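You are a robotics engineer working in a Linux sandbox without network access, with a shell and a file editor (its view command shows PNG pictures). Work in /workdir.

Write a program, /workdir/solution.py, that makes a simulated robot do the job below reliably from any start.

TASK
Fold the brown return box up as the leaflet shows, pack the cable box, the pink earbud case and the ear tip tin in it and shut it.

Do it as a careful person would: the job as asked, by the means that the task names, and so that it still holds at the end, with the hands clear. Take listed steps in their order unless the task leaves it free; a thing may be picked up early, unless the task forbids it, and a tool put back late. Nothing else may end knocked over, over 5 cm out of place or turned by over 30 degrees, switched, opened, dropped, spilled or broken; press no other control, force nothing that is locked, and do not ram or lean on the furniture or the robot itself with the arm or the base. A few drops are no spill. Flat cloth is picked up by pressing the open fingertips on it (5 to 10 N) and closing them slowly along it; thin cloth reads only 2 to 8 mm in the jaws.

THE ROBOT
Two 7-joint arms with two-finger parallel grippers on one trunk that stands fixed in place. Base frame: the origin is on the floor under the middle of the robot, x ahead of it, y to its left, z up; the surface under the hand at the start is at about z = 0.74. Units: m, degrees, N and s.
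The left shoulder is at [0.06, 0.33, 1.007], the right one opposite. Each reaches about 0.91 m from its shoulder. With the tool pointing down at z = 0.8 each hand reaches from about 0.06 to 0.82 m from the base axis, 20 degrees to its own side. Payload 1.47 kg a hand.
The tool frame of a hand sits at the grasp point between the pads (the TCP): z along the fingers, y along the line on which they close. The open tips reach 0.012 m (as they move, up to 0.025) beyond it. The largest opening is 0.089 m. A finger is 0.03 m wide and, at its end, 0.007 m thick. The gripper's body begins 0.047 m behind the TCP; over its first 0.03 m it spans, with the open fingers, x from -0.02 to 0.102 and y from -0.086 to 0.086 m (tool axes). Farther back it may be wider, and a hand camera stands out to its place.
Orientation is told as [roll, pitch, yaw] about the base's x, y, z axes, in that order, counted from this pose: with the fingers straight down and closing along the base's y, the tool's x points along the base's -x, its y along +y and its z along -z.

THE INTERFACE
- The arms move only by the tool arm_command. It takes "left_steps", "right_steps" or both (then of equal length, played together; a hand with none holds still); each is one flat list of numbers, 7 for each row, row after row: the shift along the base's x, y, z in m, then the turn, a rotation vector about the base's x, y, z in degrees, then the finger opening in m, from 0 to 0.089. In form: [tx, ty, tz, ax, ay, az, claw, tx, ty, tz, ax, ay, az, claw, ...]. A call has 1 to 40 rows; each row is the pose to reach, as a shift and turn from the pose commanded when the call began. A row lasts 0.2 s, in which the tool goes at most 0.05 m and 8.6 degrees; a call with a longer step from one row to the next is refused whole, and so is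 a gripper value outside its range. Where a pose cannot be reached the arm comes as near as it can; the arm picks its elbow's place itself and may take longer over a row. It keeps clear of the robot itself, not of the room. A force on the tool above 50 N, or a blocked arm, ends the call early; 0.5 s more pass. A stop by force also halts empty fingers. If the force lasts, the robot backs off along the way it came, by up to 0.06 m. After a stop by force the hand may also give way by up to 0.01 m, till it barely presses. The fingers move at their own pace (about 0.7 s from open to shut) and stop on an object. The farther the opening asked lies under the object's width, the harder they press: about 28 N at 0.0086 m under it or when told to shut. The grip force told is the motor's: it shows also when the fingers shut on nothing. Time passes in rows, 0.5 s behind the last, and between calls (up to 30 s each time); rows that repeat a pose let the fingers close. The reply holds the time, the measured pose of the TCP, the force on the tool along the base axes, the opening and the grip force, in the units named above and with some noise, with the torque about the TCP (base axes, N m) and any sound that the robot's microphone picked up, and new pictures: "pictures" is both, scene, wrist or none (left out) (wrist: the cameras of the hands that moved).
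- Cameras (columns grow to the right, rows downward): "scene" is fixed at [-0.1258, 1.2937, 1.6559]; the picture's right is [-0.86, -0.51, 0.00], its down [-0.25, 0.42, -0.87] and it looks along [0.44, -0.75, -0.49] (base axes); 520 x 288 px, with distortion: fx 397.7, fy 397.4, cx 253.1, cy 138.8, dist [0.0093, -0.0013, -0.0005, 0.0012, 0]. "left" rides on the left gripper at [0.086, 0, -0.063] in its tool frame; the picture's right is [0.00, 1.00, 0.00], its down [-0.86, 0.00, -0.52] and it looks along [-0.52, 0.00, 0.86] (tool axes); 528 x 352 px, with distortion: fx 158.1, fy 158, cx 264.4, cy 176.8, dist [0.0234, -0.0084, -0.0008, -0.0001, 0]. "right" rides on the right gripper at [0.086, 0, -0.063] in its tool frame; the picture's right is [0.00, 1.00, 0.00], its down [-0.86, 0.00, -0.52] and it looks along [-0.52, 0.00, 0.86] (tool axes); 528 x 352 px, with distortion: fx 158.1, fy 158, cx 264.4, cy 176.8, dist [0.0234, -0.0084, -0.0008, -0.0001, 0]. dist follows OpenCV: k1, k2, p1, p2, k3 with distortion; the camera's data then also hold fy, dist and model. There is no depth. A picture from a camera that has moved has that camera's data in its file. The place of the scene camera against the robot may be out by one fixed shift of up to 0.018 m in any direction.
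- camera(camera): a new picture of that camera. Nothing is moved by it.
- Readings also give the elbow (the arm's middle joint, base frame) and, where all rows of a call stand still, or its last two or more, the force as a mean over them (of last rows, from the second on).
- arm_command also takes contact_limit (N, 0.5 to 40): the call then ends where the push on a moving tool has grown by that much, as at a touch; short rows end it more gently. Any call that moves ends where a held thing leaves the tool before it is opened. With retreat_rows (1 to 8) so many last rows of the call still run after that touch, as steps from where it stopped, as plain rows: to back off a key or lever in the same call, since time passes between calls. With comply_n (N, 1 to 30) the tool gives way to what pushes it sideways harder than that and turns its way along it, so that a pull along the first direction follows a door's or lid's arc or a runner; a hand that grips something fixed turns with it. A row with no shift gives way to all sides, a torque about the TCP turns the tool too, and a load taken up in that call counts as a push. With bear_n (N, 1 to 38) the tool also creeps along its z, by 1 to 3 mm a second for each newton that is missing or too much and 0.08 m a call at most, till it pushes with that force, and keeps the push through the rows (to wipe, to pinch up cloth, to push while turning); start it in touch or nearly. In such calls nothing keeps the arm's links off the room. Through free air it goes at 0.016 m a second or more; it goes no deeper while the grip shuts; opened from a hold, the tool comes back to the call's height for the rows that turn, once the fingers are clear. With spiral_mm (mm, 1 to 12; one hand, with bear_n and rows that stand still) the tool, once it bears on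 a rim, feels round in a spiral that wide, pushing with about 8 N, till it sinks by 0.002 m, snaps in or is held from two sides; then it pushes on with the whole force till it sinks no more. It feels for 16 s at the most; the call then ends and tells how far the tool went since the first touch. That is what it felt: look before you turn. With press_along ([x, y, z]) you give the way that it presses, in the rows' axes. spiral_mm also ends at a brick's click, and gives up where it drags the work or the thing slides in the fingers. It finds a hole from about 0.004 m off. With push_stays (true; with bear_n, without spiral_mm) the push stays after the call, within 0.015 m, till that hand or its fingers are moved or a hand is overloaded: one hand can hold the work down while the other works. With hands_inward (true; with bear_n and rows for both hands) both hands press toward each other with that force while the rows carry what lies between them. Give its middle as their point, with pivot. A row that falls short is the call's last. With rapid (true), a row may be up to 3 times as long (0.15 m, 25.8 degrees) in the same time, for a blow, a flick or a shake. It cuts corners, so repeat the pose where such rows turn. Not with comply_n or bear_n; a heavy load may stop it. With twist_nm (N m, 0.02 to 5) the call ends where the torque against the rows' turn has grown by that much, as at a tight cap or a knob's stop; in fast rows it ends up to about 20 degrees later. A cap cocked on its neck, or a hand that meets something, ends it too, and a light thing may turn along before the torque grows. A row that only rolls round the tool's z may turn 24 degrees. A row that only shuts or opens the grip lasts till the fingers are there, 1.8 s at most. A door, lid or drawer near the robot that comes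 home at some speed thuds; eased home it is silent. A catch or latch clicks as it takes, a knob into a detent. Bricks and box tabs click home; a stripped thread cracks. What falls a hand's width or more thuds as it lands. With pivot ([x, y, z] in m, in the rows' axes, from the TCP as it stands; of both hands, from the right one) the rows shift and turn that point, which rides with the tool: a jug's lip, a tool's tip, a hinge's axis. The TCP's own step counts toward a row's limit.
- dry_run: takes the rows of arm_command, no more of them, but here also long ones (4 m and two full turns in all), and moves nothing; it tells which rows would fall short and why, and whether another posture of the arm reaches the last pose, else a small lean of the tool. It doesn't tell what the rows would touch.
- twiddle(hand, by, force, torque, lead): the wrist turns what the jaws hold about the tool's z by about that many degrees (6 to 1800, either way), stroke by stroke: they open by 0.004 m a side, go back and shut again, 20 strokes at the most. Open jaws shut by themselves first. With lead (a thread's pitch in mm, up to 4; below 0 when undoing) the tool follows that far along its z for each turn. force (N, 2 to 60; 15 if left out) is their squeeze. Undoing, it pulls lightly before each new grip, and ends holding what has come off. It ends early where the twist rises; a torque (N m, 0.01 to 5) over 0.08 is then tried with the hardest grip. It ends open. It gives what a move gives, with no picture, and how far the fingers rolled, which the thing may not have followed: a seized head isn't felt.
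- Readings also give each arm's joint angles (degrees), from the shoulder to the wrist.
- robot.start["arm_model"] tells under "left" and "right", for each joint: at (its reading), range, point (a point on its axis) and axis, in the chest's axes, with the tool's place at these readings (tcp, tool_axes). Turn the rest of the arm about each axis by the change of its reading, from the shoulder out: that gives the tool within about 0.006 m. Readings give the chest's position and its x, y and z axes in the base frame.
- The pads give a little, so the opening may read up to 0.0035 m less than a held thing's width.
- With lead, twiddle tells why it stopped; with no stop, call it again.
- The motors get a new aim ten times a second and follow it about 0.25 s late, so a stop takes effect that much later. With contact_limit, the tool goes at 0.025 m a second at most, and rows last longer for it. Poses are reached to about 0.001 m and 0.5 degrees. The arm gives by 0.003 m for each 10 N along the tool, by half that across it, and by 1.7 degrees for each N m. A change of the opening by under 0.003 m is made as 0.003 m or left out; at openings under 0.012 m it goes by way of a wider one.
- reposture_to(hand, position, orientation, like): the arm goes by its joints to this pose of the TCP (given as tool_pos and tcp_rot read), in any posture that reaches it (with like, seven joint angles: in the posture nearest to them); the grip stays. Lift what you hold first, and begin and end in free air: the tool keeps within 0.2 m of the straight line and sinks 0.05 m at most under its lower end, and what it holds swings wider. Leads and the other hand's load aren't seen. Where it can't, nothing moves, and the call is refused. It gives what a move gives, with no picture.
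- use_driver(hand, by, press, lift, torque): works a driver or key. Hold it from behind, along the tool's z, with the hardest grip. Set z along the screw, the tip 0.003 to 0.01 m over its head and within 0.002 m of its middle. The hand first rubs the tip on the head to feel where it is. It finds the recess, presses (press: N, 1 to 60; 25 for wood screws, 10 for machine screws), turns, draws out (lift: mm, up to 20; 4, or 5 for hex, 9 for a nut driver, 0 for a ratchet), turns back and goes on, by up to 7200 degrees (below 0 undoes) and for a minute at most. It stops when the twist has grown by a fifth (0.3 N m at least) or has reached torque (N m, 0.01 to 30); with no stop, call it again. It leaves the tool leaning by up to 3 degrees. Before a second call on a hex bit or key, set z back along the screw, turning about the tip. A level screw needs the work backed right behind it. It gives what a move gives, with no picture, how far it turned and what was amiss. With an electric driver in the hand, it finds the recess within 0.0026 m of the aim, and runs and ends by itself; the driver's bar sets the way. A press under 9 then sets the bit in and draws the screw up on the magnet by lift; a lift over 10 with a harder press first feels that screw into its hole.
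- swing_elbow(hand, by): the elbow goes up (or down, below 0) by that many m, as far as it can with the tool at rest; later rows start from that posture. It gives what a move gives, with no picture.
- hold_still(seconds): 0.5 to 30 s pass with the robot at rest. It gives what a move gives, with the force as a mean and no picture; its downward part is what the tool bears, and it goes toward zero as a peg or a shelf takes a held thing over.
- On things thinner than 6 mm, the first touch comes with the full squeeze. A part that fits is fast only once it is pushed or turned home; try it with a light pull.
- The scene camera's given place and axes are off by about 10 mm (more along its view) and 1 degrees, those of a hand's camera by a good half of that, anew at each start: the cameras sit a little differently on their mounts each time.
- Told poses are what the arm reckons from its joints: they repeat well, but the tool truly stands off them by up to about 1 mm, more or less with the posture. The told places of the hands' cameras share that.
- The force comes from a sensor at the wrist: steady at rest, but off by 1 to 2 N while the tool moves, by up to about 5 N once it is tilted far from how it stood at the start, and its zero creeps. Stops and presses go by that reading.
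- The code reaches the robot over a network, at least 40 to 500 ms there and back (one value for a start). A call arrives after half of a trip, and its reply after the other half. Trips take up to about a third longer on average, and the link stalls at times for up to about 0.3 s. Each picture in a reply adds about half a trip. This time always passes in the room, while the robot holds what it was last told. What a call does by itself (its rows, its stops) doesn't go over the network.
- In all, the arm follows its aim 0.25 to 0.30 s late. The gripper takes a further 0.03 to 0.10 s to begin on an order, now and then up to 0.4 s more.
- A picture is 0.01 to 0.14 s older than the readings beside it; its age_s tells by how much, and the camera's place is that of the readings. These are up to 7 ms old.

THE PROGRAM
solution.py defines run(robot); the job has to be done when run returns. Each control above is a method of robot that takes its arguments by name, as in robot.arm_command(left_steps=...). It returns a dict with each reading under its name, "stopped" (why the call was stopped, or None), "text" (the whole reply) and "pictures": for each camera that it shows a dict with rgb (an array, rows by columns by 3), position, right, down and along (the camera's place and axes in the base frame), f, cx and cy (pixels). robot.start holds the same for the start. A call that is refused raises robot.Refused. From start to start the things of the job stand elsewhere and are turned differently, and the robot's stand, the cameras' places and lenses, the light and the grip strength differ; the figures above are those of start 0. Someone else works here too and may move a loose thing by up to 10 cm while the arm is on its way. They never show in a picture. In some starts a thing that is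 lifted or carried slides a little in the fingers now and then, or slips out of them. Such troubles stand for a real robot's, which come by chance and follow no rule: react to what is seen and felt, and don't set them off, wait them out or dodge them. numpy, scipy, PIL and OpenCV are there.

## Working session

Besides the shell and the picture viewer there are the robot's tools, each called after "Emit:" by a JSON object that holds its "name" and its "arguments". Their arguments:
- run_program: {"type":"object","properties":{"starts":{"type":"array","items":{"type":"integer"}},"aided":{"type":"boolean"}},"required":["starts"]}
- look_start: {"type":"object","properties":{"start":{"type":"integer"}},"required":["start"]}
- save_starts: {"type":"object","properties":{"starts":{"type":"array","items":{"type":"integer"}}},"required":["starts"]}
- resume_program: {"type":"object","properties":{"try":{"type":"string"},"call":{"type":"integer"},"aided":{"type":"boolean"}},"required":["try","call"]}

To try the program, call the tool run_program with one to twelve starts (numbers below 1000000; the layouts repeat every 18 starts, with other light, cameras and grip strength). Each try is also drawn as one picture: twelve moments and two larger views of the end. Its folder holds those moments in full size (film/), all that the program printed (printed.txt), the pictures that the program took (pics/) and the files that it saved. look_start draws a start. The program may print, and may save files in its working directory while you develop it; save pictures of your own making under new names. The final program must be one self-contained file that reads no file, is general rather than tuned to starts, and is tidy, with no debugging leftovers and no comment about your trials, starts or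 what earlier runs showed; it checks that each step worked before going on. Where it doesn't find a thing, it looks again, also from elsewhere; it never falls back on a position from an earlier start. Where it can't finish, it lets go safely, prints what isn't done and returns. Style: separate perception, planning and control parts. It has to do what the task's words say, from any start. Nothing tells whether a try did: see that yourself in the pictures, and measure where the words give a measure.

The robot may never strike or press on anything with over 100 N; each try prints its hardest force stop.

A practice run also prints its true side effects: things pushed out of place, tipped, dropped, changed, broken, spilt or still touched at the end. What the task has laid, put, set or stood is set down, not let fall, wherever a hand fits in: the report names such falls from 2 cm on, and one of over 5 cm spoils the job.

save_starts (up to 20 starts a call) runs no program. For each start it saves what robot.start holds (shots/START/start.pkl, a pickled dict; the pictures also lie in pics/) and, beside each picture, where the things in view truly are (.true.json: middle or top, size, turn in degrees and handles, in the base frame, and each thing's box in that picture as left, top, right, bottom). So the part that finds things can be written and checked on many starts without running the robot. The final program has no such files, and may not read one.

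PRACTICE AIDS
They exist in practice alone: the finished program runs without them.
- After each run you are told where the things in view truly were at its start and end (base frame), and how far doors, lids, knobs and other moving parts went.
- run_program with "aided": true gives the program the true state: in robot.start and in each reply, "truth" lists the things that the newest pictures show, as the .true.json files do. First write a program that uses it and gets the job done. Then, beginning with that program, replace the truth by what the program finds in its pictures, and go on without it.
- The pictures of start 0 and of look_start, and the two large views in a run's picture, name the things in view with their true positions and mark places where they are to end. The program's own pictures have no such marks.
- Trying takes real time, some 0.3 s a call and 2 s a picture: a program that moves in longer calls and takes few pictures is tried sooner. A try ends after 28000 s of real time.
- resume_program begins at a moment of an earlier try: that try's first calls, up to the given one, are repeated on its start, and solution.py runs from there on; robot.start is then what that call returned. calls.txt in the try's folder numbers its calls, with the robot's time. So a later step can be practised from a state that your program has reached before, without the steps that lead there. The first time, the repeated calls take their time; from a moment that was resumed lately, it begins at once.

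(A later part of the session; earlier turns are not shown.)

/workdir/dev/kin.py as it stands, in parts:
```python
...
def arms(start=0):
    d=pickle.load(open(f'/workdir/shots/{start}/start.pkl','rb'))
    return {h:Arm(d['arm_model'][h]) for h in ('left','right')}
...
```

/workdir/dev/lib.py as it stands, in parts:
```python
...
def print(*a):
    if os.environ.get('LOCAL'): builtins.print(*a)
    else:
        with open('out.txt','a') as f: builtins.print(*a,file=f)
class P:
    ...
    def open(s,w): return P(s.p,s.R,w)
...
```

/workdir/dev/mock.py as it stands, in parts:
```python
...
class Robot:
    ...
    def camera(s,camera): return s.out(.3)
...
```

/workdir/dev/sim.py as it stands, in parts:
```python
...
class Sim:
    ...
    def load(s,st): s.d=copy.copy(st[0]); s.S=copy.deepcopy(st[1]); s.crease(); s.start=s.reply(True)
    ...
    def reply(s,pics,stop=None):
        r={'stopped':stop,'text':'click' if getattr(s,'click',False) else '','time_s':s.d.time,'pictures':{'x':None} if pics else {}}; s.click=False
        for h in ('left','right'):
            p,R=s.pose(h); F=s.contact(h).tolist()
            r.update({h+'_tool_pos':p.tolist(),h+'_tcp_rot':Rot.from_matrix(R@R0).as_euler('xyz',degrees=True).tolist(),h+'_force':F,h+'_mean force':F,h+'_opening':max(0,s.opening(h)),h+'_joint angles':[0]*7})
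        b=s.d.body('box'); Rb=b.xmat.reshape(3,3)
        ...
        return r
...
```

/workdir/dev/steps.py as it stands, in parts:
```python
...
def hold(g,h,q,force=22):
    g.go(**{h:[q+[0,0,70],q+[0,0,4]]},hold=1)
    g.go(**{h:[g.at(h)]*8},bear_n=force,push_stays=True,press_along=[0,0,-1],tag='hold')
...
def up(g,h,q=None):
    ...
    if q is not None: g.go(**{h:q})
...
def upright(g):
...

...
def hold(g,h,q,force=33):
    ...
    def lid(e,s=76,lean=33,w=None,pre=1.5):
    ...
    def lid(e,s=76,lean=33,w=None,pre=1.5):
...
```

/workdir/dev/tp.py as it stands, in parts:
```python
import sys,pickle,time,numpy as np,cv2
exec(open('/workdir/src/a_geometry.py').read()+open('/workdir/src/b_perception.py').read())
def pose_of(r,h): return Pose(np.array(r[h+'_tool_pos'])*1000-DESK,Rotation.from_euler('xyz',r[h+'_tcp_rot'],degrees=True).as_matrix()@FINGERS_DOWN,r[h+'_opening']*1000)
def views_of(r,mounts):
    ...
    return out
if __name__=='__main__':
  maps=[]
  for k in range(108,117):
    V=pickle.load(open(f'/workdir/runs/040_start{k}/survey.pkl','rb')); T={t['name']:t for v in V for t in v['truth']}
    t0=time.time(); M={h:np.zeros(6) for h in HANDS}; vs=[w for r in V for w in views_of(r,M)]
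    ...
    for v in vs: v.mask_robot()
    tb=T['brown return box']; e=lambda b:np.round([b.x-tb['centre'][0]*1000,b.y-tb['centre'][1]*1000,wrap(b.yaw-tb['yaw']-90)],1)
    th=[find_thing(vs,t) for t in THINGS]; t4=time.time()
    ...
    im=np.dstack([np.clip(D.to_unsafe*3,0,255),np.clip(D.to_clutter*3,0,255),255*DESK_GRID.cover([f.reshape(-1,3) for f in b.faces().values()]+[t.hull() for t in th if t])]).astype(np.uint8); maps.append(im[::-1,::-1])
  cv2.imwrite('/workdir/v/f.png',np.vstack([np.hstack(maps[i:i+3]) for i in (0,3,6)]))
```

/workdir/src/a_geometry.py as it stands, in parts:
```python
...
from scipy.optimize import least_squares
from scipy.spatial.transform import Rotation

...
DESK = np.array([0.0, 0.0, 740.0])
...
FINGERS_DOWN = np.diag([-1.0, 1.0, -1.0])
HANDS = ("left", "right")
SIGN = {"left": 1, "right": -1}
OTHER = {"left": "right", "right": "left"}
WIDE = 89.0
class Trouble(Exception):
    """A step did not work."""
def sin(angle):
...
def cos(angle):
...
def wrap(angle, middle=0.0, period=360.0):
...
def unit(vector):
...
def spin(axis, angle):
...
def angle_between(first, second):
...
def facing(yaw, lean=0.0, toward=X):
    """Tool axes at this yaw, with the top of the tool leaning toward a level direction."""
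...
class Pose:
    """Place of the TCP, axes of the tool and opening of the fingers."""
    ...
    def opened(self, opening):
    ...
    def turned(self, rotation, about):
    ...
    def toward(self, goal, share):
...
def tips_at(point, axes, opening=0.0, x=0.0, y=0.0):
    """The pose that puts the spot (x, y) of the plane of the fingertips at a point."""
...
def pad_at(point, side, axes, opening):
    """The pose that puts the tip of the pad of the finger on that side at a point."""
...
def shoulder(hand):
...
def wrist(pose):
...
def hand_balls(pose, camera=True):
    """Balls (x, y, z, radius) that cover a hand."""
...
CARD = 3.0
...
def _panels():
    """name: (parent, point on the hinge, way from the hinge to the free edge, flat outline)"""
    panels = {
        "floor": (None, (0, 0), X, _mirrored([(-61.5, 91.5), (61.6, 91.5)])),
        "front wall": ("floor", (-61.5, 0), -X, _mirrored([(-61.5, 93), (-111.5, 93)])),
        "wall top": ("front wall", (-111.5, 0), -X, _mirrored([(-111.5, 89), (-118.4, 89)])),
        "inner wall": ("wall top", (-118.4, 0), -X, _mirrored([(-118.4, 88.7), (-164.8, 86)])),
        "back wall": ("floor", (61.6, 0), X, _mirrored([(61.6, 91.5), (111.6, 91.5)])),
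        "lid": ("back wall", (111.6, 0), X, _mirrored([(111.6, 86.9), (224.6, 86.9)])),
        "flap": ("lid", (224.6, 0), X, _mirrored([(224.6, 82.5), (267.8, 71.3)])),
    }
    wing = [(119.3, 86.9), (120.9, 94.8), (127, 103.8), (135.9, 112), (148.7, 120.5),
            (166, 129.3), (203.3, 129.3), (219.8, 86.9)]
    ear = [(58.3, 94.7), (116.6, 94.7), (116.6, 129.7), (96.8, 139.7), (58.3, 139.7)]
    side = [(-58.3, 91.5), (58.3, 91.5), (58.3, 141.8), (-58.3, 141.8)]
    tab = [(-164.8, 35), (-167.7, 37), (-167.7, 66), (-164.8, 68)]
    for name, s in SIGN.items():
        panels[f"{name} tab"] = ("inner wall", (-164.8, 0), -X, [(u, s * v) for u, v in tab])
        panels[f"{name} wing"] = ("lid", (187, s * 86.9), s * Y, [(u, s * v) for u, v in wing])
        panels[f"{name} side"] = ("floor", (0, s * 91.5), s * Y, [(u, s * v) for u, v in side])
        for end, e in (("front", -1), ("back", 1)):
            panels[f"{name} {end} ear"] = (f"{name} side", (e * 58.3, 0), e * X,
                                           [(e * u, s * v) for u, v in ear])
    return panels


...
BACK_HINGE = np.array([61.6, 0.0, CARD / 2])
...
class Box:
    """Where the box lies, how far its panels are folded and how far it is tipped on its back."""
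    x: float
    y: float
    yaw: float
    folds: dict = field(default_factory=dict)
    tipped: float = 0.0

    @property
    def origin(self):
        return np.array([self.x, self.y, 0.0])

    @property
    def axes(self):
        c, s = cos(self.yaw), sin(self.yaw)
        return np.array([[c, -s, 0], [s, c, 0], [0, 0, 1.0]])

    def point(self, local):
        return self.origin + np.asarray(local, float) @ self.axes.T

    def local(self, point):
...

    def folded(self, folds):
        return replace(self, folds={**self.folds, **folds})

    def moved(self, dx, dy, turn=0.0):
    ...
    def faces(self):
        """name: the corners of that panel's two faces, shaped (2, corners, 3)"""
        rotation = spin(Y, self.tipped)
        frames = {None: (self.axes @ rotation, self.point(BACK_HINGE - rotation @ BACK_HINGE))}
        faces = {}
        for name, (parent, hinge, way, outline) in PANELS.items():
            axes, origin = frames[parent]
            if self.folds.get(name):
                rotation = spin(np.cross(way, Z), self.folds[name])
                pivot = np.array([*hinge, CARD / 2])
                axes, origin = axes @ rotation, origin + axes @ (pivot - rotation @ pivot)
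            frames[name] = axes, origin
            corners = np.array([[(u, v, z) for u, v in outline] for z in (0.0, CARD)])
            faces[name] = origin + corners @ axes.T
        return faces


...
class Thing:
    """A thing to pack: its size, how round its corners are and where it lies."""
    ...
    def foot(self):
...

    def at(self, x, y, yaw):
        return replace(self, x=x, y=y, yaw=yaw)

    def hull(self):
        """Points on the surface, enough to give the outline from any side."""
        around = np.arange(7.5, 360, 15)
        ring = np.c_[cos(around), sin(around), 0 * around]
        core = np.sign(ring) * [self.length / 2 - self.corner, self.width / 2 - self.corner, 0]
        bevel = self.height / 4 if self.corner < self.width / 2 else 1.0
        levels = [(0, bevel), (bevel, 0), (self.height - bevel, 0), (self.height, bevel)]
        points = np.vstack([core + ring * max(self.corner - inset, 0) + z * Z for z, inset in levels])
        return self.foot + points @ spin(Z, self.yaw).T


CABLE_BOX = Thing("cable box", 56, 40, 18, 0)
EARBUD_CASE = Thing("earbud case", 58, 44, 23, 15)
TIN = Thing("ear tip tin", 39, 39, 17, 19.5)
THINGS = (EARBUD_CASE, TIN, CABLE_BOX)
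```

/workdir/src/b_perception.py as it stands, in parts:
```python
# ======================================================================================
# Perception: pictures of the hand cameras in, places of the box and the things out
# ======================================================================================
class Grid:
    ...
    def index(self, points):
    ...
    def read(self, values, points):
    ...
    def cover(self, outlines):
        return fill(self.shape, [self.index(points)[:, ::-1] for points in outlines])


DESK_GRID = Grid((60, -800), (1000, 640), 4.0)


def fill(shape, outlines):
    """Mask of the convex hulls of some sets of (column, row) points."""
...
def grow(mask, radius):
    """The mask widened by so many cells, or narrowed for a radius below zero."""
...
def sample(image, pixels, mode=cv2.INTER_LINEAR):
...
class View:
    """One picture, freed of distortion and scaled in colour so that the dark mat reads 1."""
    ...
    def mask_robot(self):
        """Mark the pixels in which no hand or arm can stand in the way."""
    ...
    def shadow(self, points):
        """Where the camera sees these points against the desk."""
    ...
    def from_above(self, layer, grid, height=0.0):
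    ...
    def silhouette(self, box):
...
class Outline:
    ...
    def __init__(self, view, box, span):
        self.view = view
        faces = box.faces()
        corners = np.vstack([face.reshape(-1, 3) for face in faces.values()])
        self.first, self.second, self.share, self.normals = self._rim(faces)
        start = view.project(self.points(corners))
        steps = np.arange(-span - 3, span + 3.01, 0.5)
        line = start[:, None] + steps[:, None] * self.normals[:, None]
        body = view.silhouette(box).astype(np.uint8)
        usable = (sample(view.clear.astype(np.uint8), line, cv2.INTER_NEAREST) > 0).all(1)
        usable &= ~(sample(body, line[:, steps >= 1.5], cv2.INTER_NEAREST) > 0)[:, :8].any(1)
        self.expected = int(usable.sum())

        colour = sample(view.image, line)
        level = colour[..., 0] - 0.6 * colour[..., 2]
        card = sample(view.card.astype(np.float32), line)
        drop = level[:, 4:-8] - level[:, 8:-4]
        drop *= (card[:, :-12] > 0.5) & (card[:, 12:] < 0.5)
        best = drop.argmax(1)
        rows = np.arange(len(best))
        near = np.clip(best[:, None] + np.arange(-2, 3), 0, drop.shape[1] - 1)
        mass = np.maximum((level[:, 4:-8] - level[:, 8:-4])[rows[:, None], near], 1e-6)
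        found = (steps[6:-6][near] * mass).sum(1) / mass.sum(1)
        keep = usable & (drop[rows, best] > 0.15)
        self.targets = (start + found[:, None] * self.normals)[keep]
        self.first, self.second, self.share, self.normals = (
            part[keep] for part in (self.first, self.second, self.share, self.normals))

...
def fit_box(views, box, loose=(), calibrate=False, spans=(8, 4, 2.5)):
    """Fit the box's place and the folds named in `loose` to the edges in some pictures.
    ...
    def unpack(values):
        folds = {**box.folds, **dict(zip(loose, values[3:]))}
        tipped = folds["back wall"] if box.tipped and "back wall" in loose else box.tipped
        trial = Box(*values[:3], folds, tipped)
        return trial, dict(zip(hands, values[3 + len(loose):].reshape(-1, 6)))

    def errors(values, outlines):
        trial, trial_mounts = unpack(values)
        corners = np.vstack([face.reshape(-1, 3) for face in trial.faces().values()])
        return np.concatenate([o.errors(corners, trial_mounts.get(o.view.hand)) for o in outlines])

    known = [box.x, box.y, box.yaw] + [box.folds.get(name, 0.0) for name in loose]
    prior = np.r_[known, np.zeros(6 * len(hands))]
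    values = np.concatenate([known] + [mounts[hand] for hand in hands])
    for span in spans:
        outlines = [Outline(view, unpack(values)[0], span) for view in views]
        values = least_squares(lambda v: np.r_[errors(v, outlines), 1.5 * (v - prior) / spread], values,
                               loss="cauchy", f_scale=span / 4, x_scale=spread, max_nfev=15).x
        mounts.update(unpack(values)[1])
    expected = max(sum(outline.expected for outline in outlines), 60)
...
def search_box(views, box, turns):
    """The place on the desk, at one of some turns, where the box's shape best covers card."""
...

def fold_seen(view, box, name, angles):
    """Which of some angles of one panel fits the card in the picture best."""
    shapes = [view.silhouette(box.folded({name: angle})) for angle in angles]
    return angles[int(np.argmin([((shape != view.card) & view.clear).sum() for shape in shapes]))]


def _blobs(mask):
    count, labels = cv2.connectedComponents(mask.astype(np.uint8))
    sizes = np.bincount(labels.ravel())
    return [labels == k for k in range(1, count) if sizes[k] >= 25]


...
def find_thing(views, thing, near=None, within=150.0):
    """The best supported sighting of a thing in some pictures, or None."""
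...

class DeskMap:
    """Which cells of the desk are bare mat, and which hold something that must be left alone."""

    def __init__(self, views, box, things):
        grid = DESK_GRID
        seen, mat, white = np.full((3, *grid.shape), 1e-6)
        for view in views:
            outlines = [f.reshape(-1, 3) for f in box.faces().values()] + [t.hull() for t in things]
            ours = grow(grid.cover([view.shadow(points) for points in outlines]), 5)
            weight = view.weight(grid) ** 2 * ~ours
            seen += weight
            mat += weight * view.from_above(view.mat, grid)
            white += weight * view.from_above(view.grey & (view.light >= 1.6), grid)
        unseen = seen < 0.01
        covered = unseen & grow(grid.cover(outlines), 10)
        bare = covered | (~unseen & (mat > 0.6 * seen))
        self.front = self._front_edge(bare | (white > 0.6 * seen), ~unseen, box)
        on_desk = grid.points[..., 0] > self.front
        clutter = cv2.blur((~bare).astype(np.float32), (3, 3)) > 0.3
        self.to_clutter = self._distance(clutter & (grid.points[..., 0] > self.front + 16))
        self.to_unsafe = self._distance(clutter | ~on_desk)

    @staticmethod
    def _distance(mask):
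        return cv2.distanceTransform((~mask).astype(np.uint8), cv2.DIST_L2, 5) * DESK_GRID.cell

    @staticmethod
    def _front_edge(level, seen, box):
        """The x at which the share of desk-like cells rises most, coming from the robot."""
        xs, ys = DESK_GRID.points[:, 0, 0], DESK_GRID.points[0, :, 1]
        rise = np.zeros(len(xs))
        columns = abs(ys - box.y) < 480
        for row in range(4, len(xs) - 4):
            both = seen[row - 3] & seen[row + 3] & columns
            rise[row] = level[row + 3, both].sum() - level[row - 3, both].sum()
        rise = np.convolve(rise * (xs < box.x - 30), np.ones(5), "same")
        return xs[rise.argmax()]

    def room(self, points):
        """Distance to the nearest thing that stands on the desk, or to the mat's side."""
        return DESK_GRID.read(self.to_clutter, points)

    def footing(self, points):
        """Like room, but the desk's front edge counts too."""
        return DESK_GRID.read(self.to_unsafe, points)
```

```bash
cd /workdir
cat > src/c_planning.py <<'E'


# ======================================================================================
# Planning: ways for the hands, and places for the box and the things
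# ======================================================================================

def hover(u, v, yaw, height=130.0, opening=WIDE):
    return tips_at([u, v, height], facing(yaw), opening)


def home(hand, box):
    """A place to wait, beside the box and out of the other hand's way."""
    return hover(430, SIGN[hand] * np.clip(SIGN[hand] * box.y + 290, 200, 460), 180, 180)


def stretch(hand, pose):
    return np.linalg.norm(wrist(pose) - shoulder(hand))


def within_reach(hand, poses):
    return all(255 < stretch(hand, pose) < 690 and wrist(pose)[0] > 250 for pose in poses)


def hand_yaw(hand, pose):
    """The yaw, counted within the range that the last joint of this arm covers."""
    return wrap(pose.yaw(), 150 * SIGN[hand])


def transit(hand, start, goal, height):
    """Up to a height, across, and down, turning the way that the wrist allows."""
    yaws = np.array([hand_yaw(hand, pose) for pose in (start, goal)])
    leans = np.array([Rotation.from_matrix(pose.axes @ facing(yaw).T).as_rotvec()
                      for pose, yaw in zip((start, goal), yaws)])
    first, last = (pose + max(height - pose.p[2], 0) * Z for pose in (start, goal))
    path = [first]
    for share in np.linspace(0, 1, int(np.ptp(yaws) // 23) + 2)[1:]:
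        blend = np.array([1 - share, share])
        axes = Rotation.from_rotvec(blend @ leans).as_matrix() @ facing(blend @ yaws)
        path.append(replace(first.toward(last, share), axes=axes))
    return path + [goal]


def cut_into_rows(paths, pace, turn):
    """Paths of one or two hands, played together, in steps no longer than pace and turn."""
    count = max(len(path) for path in paths.values())
    paths = {hand: path + path[-1:] * (count - len(path)) for hand, path in paths.items()}
    rows = []
    for k in range(count - 1):
        legs = {hand: path[k:k + 2] for hand, path in paths.items()}
        parts = max(max(np.linalg.norm(b.p - a.p) / pace, angle_between(a.axes, b.axes) / turn,
                        abs(b.opening - a.opening) / 30) for a, b in legs.values())
        for share in np.linspace(0, 1, max(int(np.ceil(parts - 1e-6)), 1) + 1)[1:]:
            rows.append({hand: a.toward(b, share) for hand, (a, b) in legs.items()})
    return rows


def outward(hand, point):
    """The level way from the shoulder to a point, and how far that is."""
    offset = (point - shoulder(hand)) * [1, 1, 0]
    return unit(offset), np.linalg.norm(offset)


def give(hand, box, point):
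    """How far the fingertips give at a point of the box, in mm per N and the box's axes."""
    way, distance = outward(hand, box.point(point))
    way = way @ box.axes
    return (np.diag([0.7, 0.7, np.interp(distance, [300, 600], [0.37, 0.72])])
            + 0.28 * (np.outer(way, Z) + np.outer(Z, way)))


def holder(u, v, yaw, lean, toward):
    """Shut fingers that stand on the card and lean away from the other hand."""
    return tips_at([u, v, CARD + 3], facing(yaw, lean, toward))


def side_holder(hand, box):
    """Where this hand holds the blank down while the other one raises a side."""
    pose = holder(0, 25 * SIGN[hand], 180, 22, SIGN[hand] * Y)
    if within_reach(hand, [box.pose(pose)]):
        return pose
    own_side = SIGN[hand] * Y @ box.axes
    return holder(*45 * own_side[:2], 180 - box.yaw, 30, own_side)


def end_holder(hand):
    """Where this hand holds the floor down while the other one works at the other end."""
    return holder(-35 * SIGN[hand], 0, -90, 30, -SIGN[hand] * X)


LID_HOLDER = holder(135, 0, 0, 10, -X)


@dataclass(frozen=True)
class Crease:
    """A panel that lies flat on the desk, and the ways of the finger that folds it up.

    The pad of one finger presses on the panel's cut edge and curls it up.  That leaves the
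    edge in the air, so the finger gets under it and folds the panel over."""
    hinge: np.ndarray
    way: np.ndarray
    length: float
    yaw: float

    OPENING = 44.0
    LEAN = 5.6

    def pad(self, radius, angle, lean, opening=OPENING, rise=0.0):
        point = self.hinge + radius * (cos(angle) * self.way + sin(angle) * Z) + rise * Z
        return pad_at(point, self.way, facing(self.yaw, lean, self.way), opening)

    def shifted(self, shift):
        return replace(self, hinge=self.hinge + shift)

    def at_edge(self, gap):
        return self.pad(self.length + gap, 0, self.LEAN)

    def curl(self, compliance, top):
        """Follow the edge on its arc, aiming so far past it that the pad keeps its hold."""
        path = []
        for angle in np.arange(0, top + 1, 5):
            along = cos(angle) * self.way + sin(angle) * Z
            across = sin(angle) * self.way - cos(angle) * Z
            force = 9 * along + 2.9 * min(1, angle / 14) * across
            lead = compliance @ force * [1, 1, min(1, 0.3 + angle / 5)]
            path.append(self.pad(self.length - 0.3, angle, self.LEAN + angle / 5) - lead)
        return path

    def let_go(self):
        return [self.pad(self.length - 3, 30, 14), self.pad(self.length + 4, 22, 18),
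                self.pad(self.length + 8, 0, 22, rise=3)]

    def hook(self):
        return [self.pad(self.length - 5, 0, 22, rise=3)] + [self.pad(self.length - 6, a, 22) for a in (15, 30, 45)]

    def fold_over(self, top, lean):
        """On to an angle well past the one wanted, since the card springs back."""
        return [self.pad(self.length - 9, angle, np.interp(angle, [60, top], [22, lean]),
                         np.interp(angle, [60, 0.9 * top], [self.OPENING, 22]),
                         np.interp(angle, [60, 130, 170], [0, 1.5, 4]))
                for angle in np.linspace(60, top, 8)]

    def leave(self, top, lean):
        back = self.fold_over(top, lean)[-2:2:-1]
        return back + [self.pad(self.length - 6, 80, 20, 40), self.pad(self.length, 60, 20, 50),
                       self.pad(self.length + 8, 45, 20, 60), self.pad(self.length + 8, 45, 20, 60, 60)]


SIDES = {name: Crease(91.5 * s * Y, s * Y, 50.3, 180) for name, s in SIGN.items()}
WINGS = {name: Crease(187 * X + 86.9 * s * Y, s * Y, 42.4, 180) for name, s in SIGN.items()}
FLAP = Crease(224.6 * X, X, 43.2, -90)
INNER_WALL = Crease(-111.5 * X, -X, 53.3, -90)


def side_grip(lean, opening):
    """The jaws astride the raised right side, leaning outward with it."""
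    axes = facing(180, lean, -Y)
    return tips_at(SIDES["right"].hinge + CARD / 2 * Z - 24 * axes[:, 2], axes, 4).opened(opening)


def ear_sweep(side, end):
    """Shut fingers swing an ear (end: -1 front, 1 back) from outside the box far into it."""
    def peg(angle, radius=38.0, height=7.0):
        clear = CARD / 2 + 12.5 * abs(sin(angle)) + 15 * abs(cos(angle))
        out, inward = radius * cos(angle) + clear * sin(angle), radius * sin(angle) - clear * cos(angle)
        return tips_at([end * (58.3 + out), SIGN[side] * (93 - inward), height], facing(-90))

    start = tips_at([end * 88, SIGN[side] * 172, 7], facing(-90))
    sweep = [start + 65 * Z, start] + [peg(angle) for angle in range(-40, 161, 20)]
    return sweep, [peg(140), peg(120), peg(100), peg(80), peg(80, height=75)]


def side_nudge(side):
    """Shut fingers push a side from outside until it stands upright."""
    return [tips_at([-20, SIGN[side] * (v + 15), z], facing(-90))
            for v, z in ((125, 75), (125, 36), (100, 36), (89.5, 36))]


def front_wall_lift(crease):
    """From under the curled edge of the inner wall until the front wall stands, and away."""
    wall = replace(crease, hinge=crease.hinge + 50 * X)
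    hook = [wall.pad(111, 2, 22, WIDE)] + [wall.pad(r, a, 22, WIDE) for r, a in ((98.5, 2), (98, 10), (97, 20))]
    lift = ((96, 32, 22, 89), (94, 45, 22, 89), (85, 52, 22, 70), (70, 55, 22, 55), (52, 60, 22, 50),
            (43, 75, 18, 50), (42, 90, 10, 50))
    away = ((43, 70, 15, 60), (55, 45, 22, 80), (70, 35, 22, 89), (70, 35, 22, 89, 75))
    return hook, [wall.pad(*row) for row in lift], [wall.pad(*row) for row in away]


def inner_wall_roll():
    """Shut fingers push the walls up and over; then one finger draws the inner wall down."""
    def pushing(u, z, lean):
        return tips_at([u, 0, z], facing(-90, lean, -X))

    def drawing(angle, radius, lean, opening=None):
        u, z = -55.5 + radius * sin(angle), 52 + radius * cos(angle)
        return pad_at([u, 0, z], X, facing(-90, lean, -X), opening or (u + 63.5) / cos(lean))

    approach = [pushing(-158, 120, 35), pushing(-158, 58, 35)]
    over = [pushing(*row) for row in ((-120, 60, 35), (-95, 72, 32), (-75, 82, 28), (-55, 85, 24), (-42, 83, 22))]
    down = [drawing(*row) for row in ((40, 37, 22, 20), (50, 38, 22, 55), (75, 40, 22, 55), (100, 41, 20),
                                      (125, 41, 14), (140, 41, 8), (152, 41, 4))]
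    return approach, over + down


def wall_pinch(opening, height):
    """One pad stays against the front wall while the other closes on the inner wall."""
    return pad_at([-63.5, 0, height], -X, facing(-90), max(opening, 9)).opened(opening)


def wall_grip(height, tipped, opening):
    """The jaws astride the finished front wall, with the tray tipped about its back crease."""
    return tips_at([-58.4, 0, height], facing(-90), 9).opened(opening).turned(spin(Y, tipped), BACK_HINGE)


def lid_pusher(u, z, lean=33.0, opening=60.0):
    """The right hand, with the outer corner of its leading fingertip at (u, z)."""
    return pad_at([u + 6.3 * cos(lean), 0, z - 6.3 * sin(lean)], -X, facing(-90, lean, X), opening)


def under_lid(angle):
    """The back of that finger under the far edge of the open lid."""
    return lid_pusher(63.6 + 163 * cos(angle), 163 * sin(angle) - np.interp(angle, [36, 45, 85], [20, 22, 34]))


def on_lid(gape, lean=33.0):
    """That fingertip on the lid, while the other finger keeps the back wall from giving way."""
    off = max(0, 6.3 * sin(lean - gape))
    u, z = 61.6 - 76 * cos(gape) + off * sin(gape), 51.5 + 76 * sin(gape) + off * cos(gape)
    return lid_pusher(u, z, lean, 86 if gape > 20 else min(86, (64 - u) / cos(lean) - 6.3))


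def front_pusher(u, z, lean=33.0, x=-15.0):
    """The shut left hand, with the upper edge of its fingertips at (u, z)."""
    return tips_at([u, 0, z], facing(0, lean, -X), x=x)


def on_flap(gape, fold, radius=33.0):
    return front_pusher(61.6 - 113 * cos(gape) - radius * cos(fold - gape),
                        51.5 + 113 * sin(gape) - radius * sin(fold - gape))


def areas(box, rectangles):
    """Outlines on the desk of rectangles (from u, to u, half width) about the box's middle line."""
    return [box.point([(u, v, 0) for u in (low, high) for v in (-half, half)]) for low, high, half in rectangles]


BLANK = ((-170, -116, 92), (-120, 222, 145), (222, 272, 86))
SIDE_WORK = ((-25, 25, 185),)
SITE_WORK = ((-170, 120, 145), (-212, -160, 25), (-110, 110, 192), (60, 280, 135), (162, 212, 172),
             (260, 310, 25))


def choose_site(desk):
    """Where to fold the box: crosswise, front wall to the left, in reach of both hands."""
    x = max(desk.front + 165, 460)

    def cost(y):
        site = Box(x, y, -90)
        left_end = desk.room(site.point([(-170, -95, 0), (-170, 95, 0), (-212, 0, 0)])).min()
        flap_edge = desk.room(site.point([(274, 0, 0)]))[0]
        return abs(y - 20) + 10 * max(25 - left_end, 0) + 5 * max(14 - flap_edge, 0)

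    return Box(x, min(np.arange(-50, 75, 5.0), key=cost), -90)


def choose_side_place(box, site):
    """Where to raise the left side: where the blank lies, if the hands can do it there."""
    crease = SIDES["left"]
    work = [box.pose(pose) for pose in crease.let_go() + crease.fold_over(165, 12)]
    return box if within_reach("left", work) else site.moved(-15, 0, 30)


def box_way(start, goal):
    """Places of the box on its way; it keeps off whatever stands behind its two ends."""
    def far_end(box):
        return np.vstack(areas(box, BLANK))[:, 0].max()

    limit = max(far_end(start), far_end(goal))
    shift = np.array([goal.x - start.x, goal.y - start.y, wrap(goal.yaw - start.yaw)])
    places = [start.moved(*shift * share) for share in np.linspace(0, 1, 21)]
    return [place.moved(min(limit - far_end(place), 0), 0) for place in places]


def keep_free(box, site, sides_done):
    """How far each cell of the desk lies from where the blank or a finger has yet to go."""
    outlines = areas(site, SITE_WORK)
    stops = [box, site]
    if not sides_done:
        stops.insert(1, choose_side_place(box, site))
        outlines += areas(stops[0], SIDE_WORK) + areas(stops[1], SIDE_WORK)
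    for start, goal in zip(stops, stops[1:]):
        outlines += [outline for place in box_way(start, goal) for outline in areas(place, BLANK)]
    return DESK_GRID.distance(DESK_GRID.cover(outlines))


def nearer_hand(point):
    return "left" if point[1] > 0 else "right"


def choose_parking(thing, others, desk, free):
    """The nearest spot on the bare desk at which a thing is out of the way."""
    points, hand = DESK_GRID.points, nearer_hand(thing.foot)
    radius = np.linalg.norm(thing.hull() - thing.foot, axis=1).max()
    distance = np.linalg.norm(points - shoulder(hand) * [1, 1, 0], axis=-1)
    shortfalls = [radius + 12 - free, radius + 32 - desk.to_unsafe, distance - 660, 300 - distance,
                  290 - points[..., 0]]
    shortfalls += [85 - np.linalg.norm(points - other.foot, axis=-1) for other in others]
    cost = np.linalg.norm(points - thing.foot, axis=-1) + 60 * sum(np.maximum(s, 0) for s in shortfalls)
    cost += 2 * np.maximum(90 - desk.to_clutter, 0)
    return points[np.unravel_index(cost.argmin(), cost.shape)]


GRIP_HEIGHT = 8.0


def choose_grip(hand, thing, spans, others, desk, box):
    """A grip across one of some spans of a thing that keeps the hand farthest from all else.

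    Gives the pose, with the jaws open, and the span between them."""
    turns = {thing.width: (0, 180), thing.length: (90, 270)}
    if thing.length == thing.width:
        turns = {thing.width: range(0, 360, 30)}
    solids = [other.hull() for other in others] + [face.reshape(-1, 3) for face in box.faces().values()]
    solids = np.vstack([(points[:, None] + points[None]).reshape(-1, 3)[::1 + len(points) // 12] / 2
                        for points in solids])
    solids = solids[solids[:, 2] > 2 * CARD]

    def merit(option):
        balls = hand_balls(option[0])
        gaps = np.linalg.norm(balls[:, None, :3] - solids, axis=-1).min(1, initial=999) - balls[:, 3]
        room = desk.room(balls[:, :3]) + 0.45 * balls[:, 2] - 1.1 * balls[:, 3]
        return min(gaps.min(), 12) + min(room.min(), 40) / 2 - abs(hand_yaw(hand, option[0]) - 150 * SIGN[hand]) / 30

    return max(((tips_at(thing.foot + GRIP_HEIGHT * Z, facing(thing.yaw + turn), span).opened(span + 22), span)
                for span in spans for turn in turns[span]), key=merit)


PACKING = ((CABLE_BOX.at(4, 54, 0), CABLE_BOX.length), (EARBUD_CASE.at(4, -3, 0), EARBUD_CASE.width),
           (TIN.at(2, -54, 0), TIN.length))


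def way_to_tray(box, start):
    """Points by which a thing gets from the desk to the tray's rim, round the raised lid."""
    u, v, _ = box.local(start)
    if u < 20:
        return [box.point([np.clip(u, -110, 0), np.clip(v, -140, 140), 0])]
    side = np.copysign(1, v)
    return list(box.point([(u, side * max(abs(v), 190), 0), (10, side * 190, 0), (0, side * 140, 0)]))
E
python3 - <<'E'
import re
p='/workdir/src/b_perception.py'; s=open(p).read()
s=s.replace('''        return fill(self.shape, [self.index(points)[:, ::-1] for points in outlines])
''','''        return fill(self.shape, [self.index(points)[:, ::-1] for points in outlines])

    def distance(self, mask):
        return cv2.distanceTransform((~mask).astype(np.uint8), cv2.DIST_L2, 5) * self.cell
''')
s=s.replace('''        level = colour[..., 0] - 0.6 * colour[..., 2]
        card = sample(view.card.astype(np.float32), line)
        drop = level[:, 4:-8] - level[:, 8:-4]
        drop *= (card[:, :-12] > 0.5) & (card[:, 12:] < 0.5)
''','''        card = sample(view.card.astype(np.float32), line)
        change = np.linalg.norm(colour[:, 4:-8] - colour[:, 8:-4], axis=-1)
        drop = change * (card[:, :-12] > 0.5) * (card[:, 12:] < 0.5)
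''')
s=s.replace('''np.maximum((level[:, 4:-8] - level[:, 8:-4])[rows[:, None], near], 1e-6)''','''change[rows[:, None], near] + 1e-6''')
s=s.replace('drop[rows, best] > 0.15','drop[rows, best] > 0.2')
a=s.index('class DeskMap'); 
s=s[:a]+'''class DeskMap:
    """Which cells of the desk are bare, and which hold something that must be left alone."""

    def __init__(self, views, box, things):
        grid = DESK_GRID
        xs = grid.points[..., 0]
        outlines = [f.reshape(-1, 3) for f in box.faces().values()] + [t.hull() for t in things]
        seen, mat, white = np.full((3, *grid.shape), 1e-6)
        for view in views:
            ours = grow(grid.cover([view.shadow(points) for points in outlines]), 5)
            weight = view.weight(grid) ** 2 * ~ours
            seen += weight
            mat += weight * view.from_above(view.mat, grid)
            white += weight * view.from_above(view.grey & (view.light >= 1.6), grid)
        visible = seen > 0.01
        covered = ~visible & grow(grid.cover(outlines), 10)
        mat, white = visible & (mat > 0.6 * seen), visible & (white > 0.6 * seen)
        self.front = self._front_edge(mat | white | covered, visible, box)
        band = (xs > self.front + 20) & (xs < self.front + 320)
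        light_table = white & ((white & band).sum(0) > (mat & band).sum(0)) & (xs < self.front + 440)
        clutter = cv2.blur((~(mat | covered | light_table)).astype(np.float32), (3, 3)) > 0.3
        self.to_clutter = grid.distance(clutter & (xs > self.front + 16))
        self.to_unsafe = grid.distance(clutter | (xs <= self.front))

    @staticmethod
    def _front_edge(level, seen, box):
        """The x at which the share of desk-like cells rises most, coming from the robot."""
        xs, ys = DESK_GRID.points[:, 0, 0], DESK_GRID.points[0, :, 1]
        rise = np.zeros(len(xs))
        columns = abs(ys - box.y) < 480
        for row in range(4, len(xs) - 4):
            both = seen[row - 3] & seen[row + 3] & columns
            rise[row] = level[row + 3, both].sum() - level[row - 3, both].sum()
        rise = np.convolve(rise * (xs < box.x - 30), np.ones(5), "same")
        return xs[rise.argmax()]

    def room(self, points):
        """How far some points lie from the nearest thing on the desk that is not ours."""
        return DESK_GRID.read(self.to_clutter, points)
'''
open(p,'w').write(s)
E
cat > dev/tq.py <<'E'
exec(open('/workdir/dev/tp.py').read().split("if __name__")[0]); exec(open('/workdir/src/c_planning.py').read())
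maps=[]
for k in range(108,117):
    V=pickle.load(open(f'/workdir/runs/040_start{k}/survey.pkl','rb')); T={t['name']:t for v in V for t in v['truth']}
    M={h:np.zeros(6) for h in HANDS}; vs=[w for r in V[:3] for w in views_of(r,M)]
    b0=search_box(vs,Box(500,0,0),np.arange(0,360,5)); b,q=fit_box(vs,b0,calibrate=True,spans=(10,6,3,2.5))
    for v in vs: v.mask_robot()
    tb=T['brown return box']; e=np.round([b.x-tb['centre'][0]*1000,b.y-tb['centre'][1]*1000,wrap(b.yaw-tb['yaw']-90)],1)
    th=[find_thing(vs,t) for t in THINGS]; D=DeskMap(vs,b,th); site=choose_site(D); t0=time.time(); free=keep_free(b,site,False)
    im=np.dstack([np.clip(D.to_unsafe*8,0,155),np.clip(D.to_unsafe*8,0,155),np.clip(D.to_clutter*8,0,155)]).astype(np.uint8); im[free==0]//=2
    def draw(o,c):
        for pts in o: cv2.polylines(im,[cv2.convexHull(np.round(DESK_GRID.index(pts)[:,::-1]).astype(np.int32))],True,c)
    draw(areas(b,BLANK),(0,160,255)); draw(areas(site,BLANK),(0,255,0)); draw([t.hull() for t in th],(0,0,255)); out=[]
    for i,t in enumerate(th):
        if DESK_GRID.read(free,t.hull()).min()<5:
            o=th[:i]+th[i+1:]; p=choose_parking(t,o,D,free); g,sp=choose_grip(nearer_hand(t.foot),t,(t.width,),o,D,b); out.append((t.name[:5],int(np.linalg.norm(p-t.foot)),int(hand_yaw(nearer_hand(t.foot),g)))); th[i]=t.at(*p[:2],t.yaw); cv2.line(im,*[tuple(np.round(DESK_GRID.index(x)[::-1]).astype(int).tolist()) for x in (p,t.foot)],(255,0,255)); draw([th[i].hull()],(255,0,255))
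    print(k,e,round(q,2),D.front,(site.x,site.y),choose_side_place(b,site) is b,out,round(time.time()-t0,1)); maps.append(im[::-1,::-1][30:,20:])
cv2.imwrite('/workdir/v/f.png',np.vstack([np.hstack(maps[i:i+3]) for i in (0,3,6)]))
E
python3 dev/tq.py
```

```text
108 [-2.1 -0.  -0.5] 0.95 348.0 (np.float64(513.0), np.float64(20.0)) True [('ear t', 230, -135), ('cable', 184, -222)] 0.1
109 [-1.2  0.5 -0.5] 0.97 348.0 (np.float64(513.0), np.float64(20.0)) True [('ear t', 182, -149), ('cable', 190, -125)] 0.1
110 [-2.6  0.3 -0.1] 0.97 200.0 (460, np.float64(20.0)) True [('cable', 151, -44)] 0.0
111 [-2.4  0.7 -0.4] 0.99 252.0 (460, np.float64(20.0)) True [('earbu', 355, 139), ('ear t', 40, -159), ('cable', 115, -208)] 0.1
112 [ 1.5  2.3 -0.2] 0.97 200.0 (460, np.float64(5.0)) False [('earbu', 492, -179), ('ear t', 345, -151)] 0.1
113 [-2.   0.6 -0.4] 0.91 296.0 (np.float64(461.0), np.float64(15.0)) True [('earbu', 289, 168)] 0.0
114 [-1.3 -0.2  0.1] 0.99 248.0 (460, np.float64(20.0)) True [('ear t', 259, -160), ('cable', 217, -149)] 0.1
115 [-0.2  0.  -0.4] 1.0 248.0 (460, np.float64(20.0)) True [('earbu', 26, 99), ('ear t', 207, -160), ('cable', 174, -48)] 0.1
116 [-0.1 -0.   0.3] 0.96 300.0 (np.float64(465.0), np.float64(20.0)) True [('earbu', 58, 135), ('ear t', 100, -159), ('cable', 148, -163)] 0.1
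```

View /workdir/v/f.png

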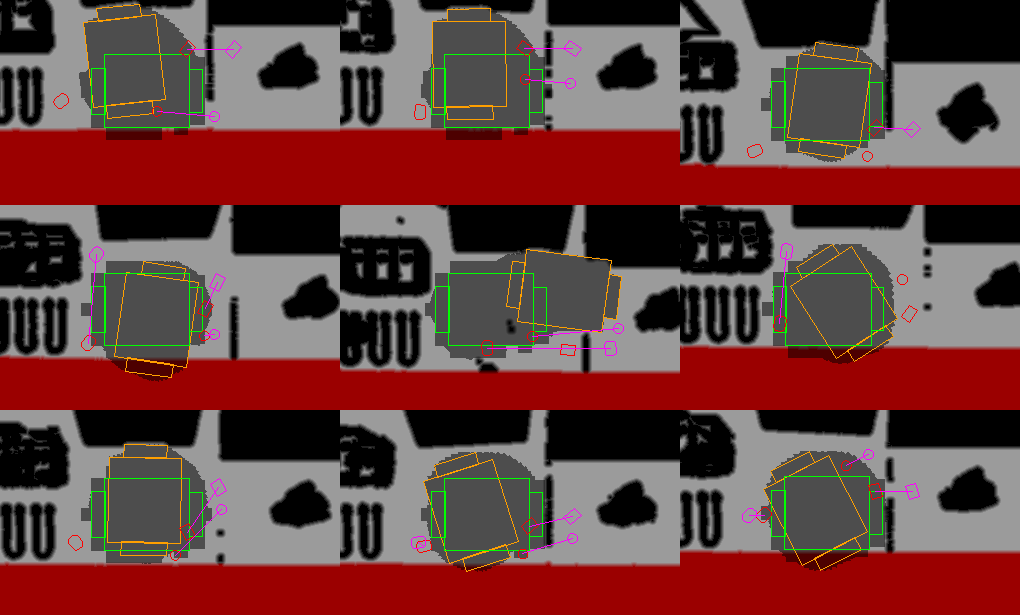

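```bash
cd /workdir; python3 - <<'E'
p='/workdir/src/a_geometry.py'; s=open(p).read()
s=s.replace('''    """Where the box lies, how far its panels are folded and how far it is tipped on its back."""''','''    """Where the box lies and how far its panels are folded.

    The fold named "tipped" is the angle by which the tray is tipped back while the lid lies still."""''')
s=s.replace("    tipped: float = 0.0\n","")
s=s.replace('''        rotation = spin(Y, self.tipped)
''','''        rotation = spin(Y, self.fold("tipped"))
''')
s=s.replace('''            if self.folds.get(name):
                rotation = spin(np.cross(way, Z), self.folds[name])
''','''            angle = self.fold(name) + (self.fold("tipped") if name == "back wall" else 0)
            if angle:
                rotation = spin(np.cross(way, Z), angle)
''')
s=s.replace('''    def folded(self, folds):''','''    def fold(self, name):
        return self.folds.get(name, 0.0)

    def folded(self, folds):''')
s=s.replace("from scipy.spatial.transform","from scipy.spatial import cKDTree\nfrom scipy.spatial.transform")
s=s.replace("import re\nfrom dataclasses import dataclass, field, replace\n","import re\nfrom dataclasses import dataclass, field, replace\nfrom functools import partial\n")
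s=s.replace('''    def at(self, x, y, yaw):''','''    @property
    def round(self):
        return self.length == self.width

    def at(self, x, y, yaw):''')
s=s.replace("bevel = self.height / 4 if self.corner < self.width / 2 else 1.0","bevel = 1.0 if self.round else self.height / 4")
open(p,'w').write(s)
p='/workdir/src/b_perception.py'; s=open(p).read()
s=s.replace('''        folds = {**box.folds, **dict(zip(loose, values[3:]))}
        tipped = folds["back wall"] if box.tipped and "back wall" in loose else box.tipped
        trial = Box(*values[:3], folds, tipped)
''','''        trial = Box(*values[:3], {**box.folds, **dict(zip(loose, values[3:]))})
''')
s=s.replace("[box.folds.get(name, 0.0) for name in loose]","[box.fold(name) for name in loose]")
a=s.index('def fold_seen'); b=s.index('def _blobs')
s=s[:a]+'''def likeliest(view, box, choices):
    """The box with that one of some sets of folds whose shape fits the card in the picture best."""
    return min((box.folded(folds) for folds in choices),
               key=lambda trial: ((view.silhouette(trial) != view.card) & view.clear).sum())


def locate_box(view, box, doubts):
    """Follow the box from its last known state.  Each doubt lists folds that may be the case."""
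    loose = sorted({name for choices in doubts for name in choices[0]})

    def settle(trial):
        for spans in ((9, 5), (4, 2.5)):
            for choices in doubts:
                trial = likeliest(view, trial, choices)
            trial, quality = fit_box([view], trial, loose, spans=spans)
        return trial, quality

    best = settle(box)
    if best[1] < 0.7:
        best = max(best, settle(search_box([view], box, np.arange(-60, 61, 5))), key=lambda fit: fit[1])
    return best


'''+s[b:]
open(p,'w').write(s)
p='/workdir/src/c_planning.py'; s=open(p).read()
s=s.replace("def hover(u, v, yaw, height=130.0,","def hover(u, v, yaw, height=150.0,")
s=s[:s.index('GRIP_HEIGHT = 8.0')]+'''class Obstacles:
    """The raised panels of the box, some of the things, and what else stands on the desk."""

    def __init__(self, desk, box, things):
        points = [thing.hull() for thing in things]
        for face in box.faces().values():
            rim = np.linspace(face[0], np.roll(face[0], 1, axis=0), 14).reshape(-1, 3)
            points.append(np.linspace(rim, rim.mean(0), 6).reshape(-1, 3))
        points = np.vstack(points + [[(0, 0, 999)]])
        self.desk, self.tree = desk, cKDTree(points[points[:, 2] > 2 * CARD])

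    def merit(self, poses):
        """The higher, the farther a hand in these poses stays from all of it."""
        balls = np.vstack([hand_balls(pose) for pose in poses])
        gap = (self.tree.query(balls[:, :3])[0] - balls[:, 3]).min()
        room = (self.desk.room(balls[:, :3]) + 0.45 * balls[:, 2] - 1.1 * balls[:, 3]).min()
        return min(gap, 12) + min(room, 40) / 2


def wrist_strain(hand, pose):
    return abs(hand_yaw(hand, pose) - 160 * SIGN[hand])


def grip_on(foot, yaw, span, opening):
    """The jaws across a thing that stands at foot."""
    return tips_at(foot + 8 * Z, facing(yaw), span).opened(opening)


def choose_grip_yaw(hand, thing, span, obstacles):
    turns = range(0, 360, 30) if thing.round else (0, 180) if span == thing.width else (90, 270)

    def merit(yaw):
        pose = grip_on(thing.foot, yaw, span, min(span + 22, WIDE))
        return obstacles.merit([pose, pose + 40 * Z]) - wrist_strain(hand, pose) / 30

    return max((thing.yaw + turn for turn in turns), key=merit)


CARRY_HEIGHT = 32.0
# For each thing: its place in the tray (u, v), and whether the jaws shut along u or along v.
PACKING = {CABLE_BOX.name: (4, 54, "u"), EARBUD_CASE.name: (4, -3, "v"), TIN.name: (2, -54, "u")}


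def packing_span(thing):
    return thing.length if PACKING[thing.name][2] == "u" else thing.width


def way_into_tray(hand, thing, grip, box, obstacles):
    """Low over the desk and round the raised lid, then over the rim to the thing's place.

    Gives the way and the pose in which the thing stands on the tray's floor."""
    span, (slot_u, slot_v, along) = packing_span(thing), PACKING[thing.name]
    slots = [box.pose(grip_on(np.array([slot_u, slot_v, CARD]), yaw, span, grip.opening))
             for yaw in ((90, -90) if along == "u" else (0, 180))]
    u, v, _ = box.local(thing.foot)
    routes = [[(u, v), (np.clip(u, -110, 0), np.clip(v, -140, 140))]]
    if u > 20:
        routes = [[(u, v), (u, side * lane), (50, side * lane), (10, side * 140)]
                  for side in (1, -1) for lane in (160, 180, 200, 220)]

    def way(route, slot, turn_at):
        stops = [replace(grip if k <= turn_at else slot, p=box.point([*spot, grip.p[2] + CARRY_HEIGHT]))
                 for k, spot in enumerate(route)]
        turn = transit(hand, stops[turn_at], replace(stops[turn_at], axes=slot.axes), 0)
        over = slot + 58 * Z
        return stops[:turn_at] + turn + stops[turn_at + 1:] + [replace(over, p=np.r_[stops[-1].p[:2], over.p[2]]), over]

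    def merit(option):
        path, slot = option
        poses = [row[hand] for row in cut_into_rows({hand: path}, 30, 30)]
        overhang = max(obstacles.desk.front + 35 - min(pose.p[0] for pose in poses), 0)
        overreach = max(max(stretch(hand, pose) for pose in poses) - 675, 0)
        return (obstacles.merit(poses) - overhang / 4 - overreach - len(poses) / 4
                - wrist_strain(hand, slot) / 30)

    return max(((way(route, slot, turn_at), slot) for route in routes for slot in slots
                for turn_at in {0, len(route) - 1}), key=merit)
'''
open(p,'w').write(s)
E
cat > src/d_control.py <<'E'


# ======================================================================================
# Control: poses in, calls to the robot out
# ======================================================================================

class Arms:
    """Moves the hands along lists of poses, and tells what they feel and see."""

    def __init__(self, robot):
        self.robot, self.reply = robot, robot.start
        self.aim = {hand: self.pose(hand) for hand in HANDS}
        self.adrift = set()
        self.mounts = {hand: np.zeros(6) for hand in HANDS}
        self.clicks = 0

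    def pose(self, hand):
        turn = Rotation.from_euler("xyz", self.reply[f"{hand}_tcp_rot"], degrees=True).as_matrix()
        return Pose(np.array(self.reply[f"{hand}_tool_pos"]) * 1000 - DESK, turn @ FINGERS_DOWN,
                    self.reply[f"{hand}_opening"] * 1000)

    def force(self, hand):
        return np.array(self.reply[f"{hand}_force"])

    def grips(self, hand, width, tolerance):
        return abs(self.pose(hand).opening - width) < tolerance and self.reply[f"{hand}_grasp_force"] > 4

    def view(self, hand, picture):
        other, elbow = self.pose(OTHER[hand]), np.array(self.reply[f"{OTHER[hand]}_elbow"]) * 1000 - DESK
        forearm = np.c_[np.linspace(wrist(other), elbow, 7), np.full(7, 65)]
        balls = np.vstack([hand_balls(self.pose(hand), camera=False), hand_balls(other), forearm])
        return View(picture, hand, balls, self.mounts)

    def look(self, hand):
        return self.view(hand, self.robot.camera(camera=hand)["pictures"][hand])

    def move(self, paths, pace=40.0, turn=8.0, rest=1, carrying=False, **options):
        """Play paths for one or both hands.  Gives False if a touch that was asked for ended them."""
        rows = cut_into_rows({hand: [self.aim[hand], *path] for hand, path in paths.items()}, pace, turn)
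        rows += rows[-1:] * rest
        while rows:
            count = next((k for k, row in enumerate(rows) if k == 40 or any(
                angle_between(self.aim[hand].axes, pose.axes) > 170 for hand, pose in row.items())), len(rows))
            stopped = self._send(rows[:count], options)
            if not stopped:
                rows = rows[count:]
            elif "held thing left" in stopped and not carrying:
                row = re.search(r"stopped in row (\d+)", self.reply["text"])
                rows = rows[max(int(row.group(1)) - 1, 1) if row else count:]
            elif "as much as was asked" in stopped:
                return False
            else:
                raise Trouble(stopped)
        return True

    def _send(self, rows, options):
        steps = {}
        for hand in rows[0]:
            aim = self.aim[hand]
            steps[f"{hand}_steps"] = [float(number) for row in rows for number in (
                *(row[hand].p - aim.p) / 1000,
                *Rotation.from_matrix(row[hand].axes @ aim.axes.T).as_rotvec(degrees=True),
                np.clip(row[hand].opening, 0, WIDE) / 1000)]
        self._call(self.robot.arm_command, **steps, **options)
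        text, stopped = self.reply["text"], self.reply["stopped"]
        self.clicks += sum(line.count("click") for line in re.findall(r"heard:.*", text))
        for hand, goal in rows[-1].items():
            self.aim[hand] = goal
            short = f"{hand} hand out of reach" in text
            if stopped or short or "bear_n" in options:
                self._take_over(hand)
                self.adrift.add(hand)
            if short and not stopped and np.linalg.norm(self.pose(hand).p - goal.p) > 12:
                stopped = f"the {hand} hand cannot reach there"
        return stopped

    def _call(self, control, **arguments):
        try:
            self.reply = control(**arguments)
        except self.robot.Refused as refusal:
            raise Trouble(f"refused: {refusal}") from None

    def _take_over(self, hand):
        self.aim[hand] = self.pose(hand).opened(self.aim[hand].opening)

    def travel(self, hand, goal, height=165.0):
        """Through free air to a pose in free air."""
        start = self.aim[hand]
        if np.linalg.norm(goal.p - start.p) < 25 and angle_between(start.axes, goal.axes) < 10:
            height = 0
        self.move({hand: transit(hand, start, goal, height)}, rest=2 if hand in self.adrift else 1)
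        if hand in self.adrift:
            self.adrift.remove(hand)
            self._take_over(hand)
            self.move({hand: [goal]})

    def unwind(self, hand, pose):
        """Go to a pose with the elbow up and the last joint in the middle of its range."""
        way, _ = outward(hand, pose.p)
        swing = -SIGN[hand] * np.degrees(np.arctan2(way[1], way[0]))
        roll = SIGN[hand] * hand_yaw(hand, pose) - 180 + swing
        angles = Rotation.from_matrix(pose.axes @ FINGERS_DOWN).as_euler("xyz", degrees=True)
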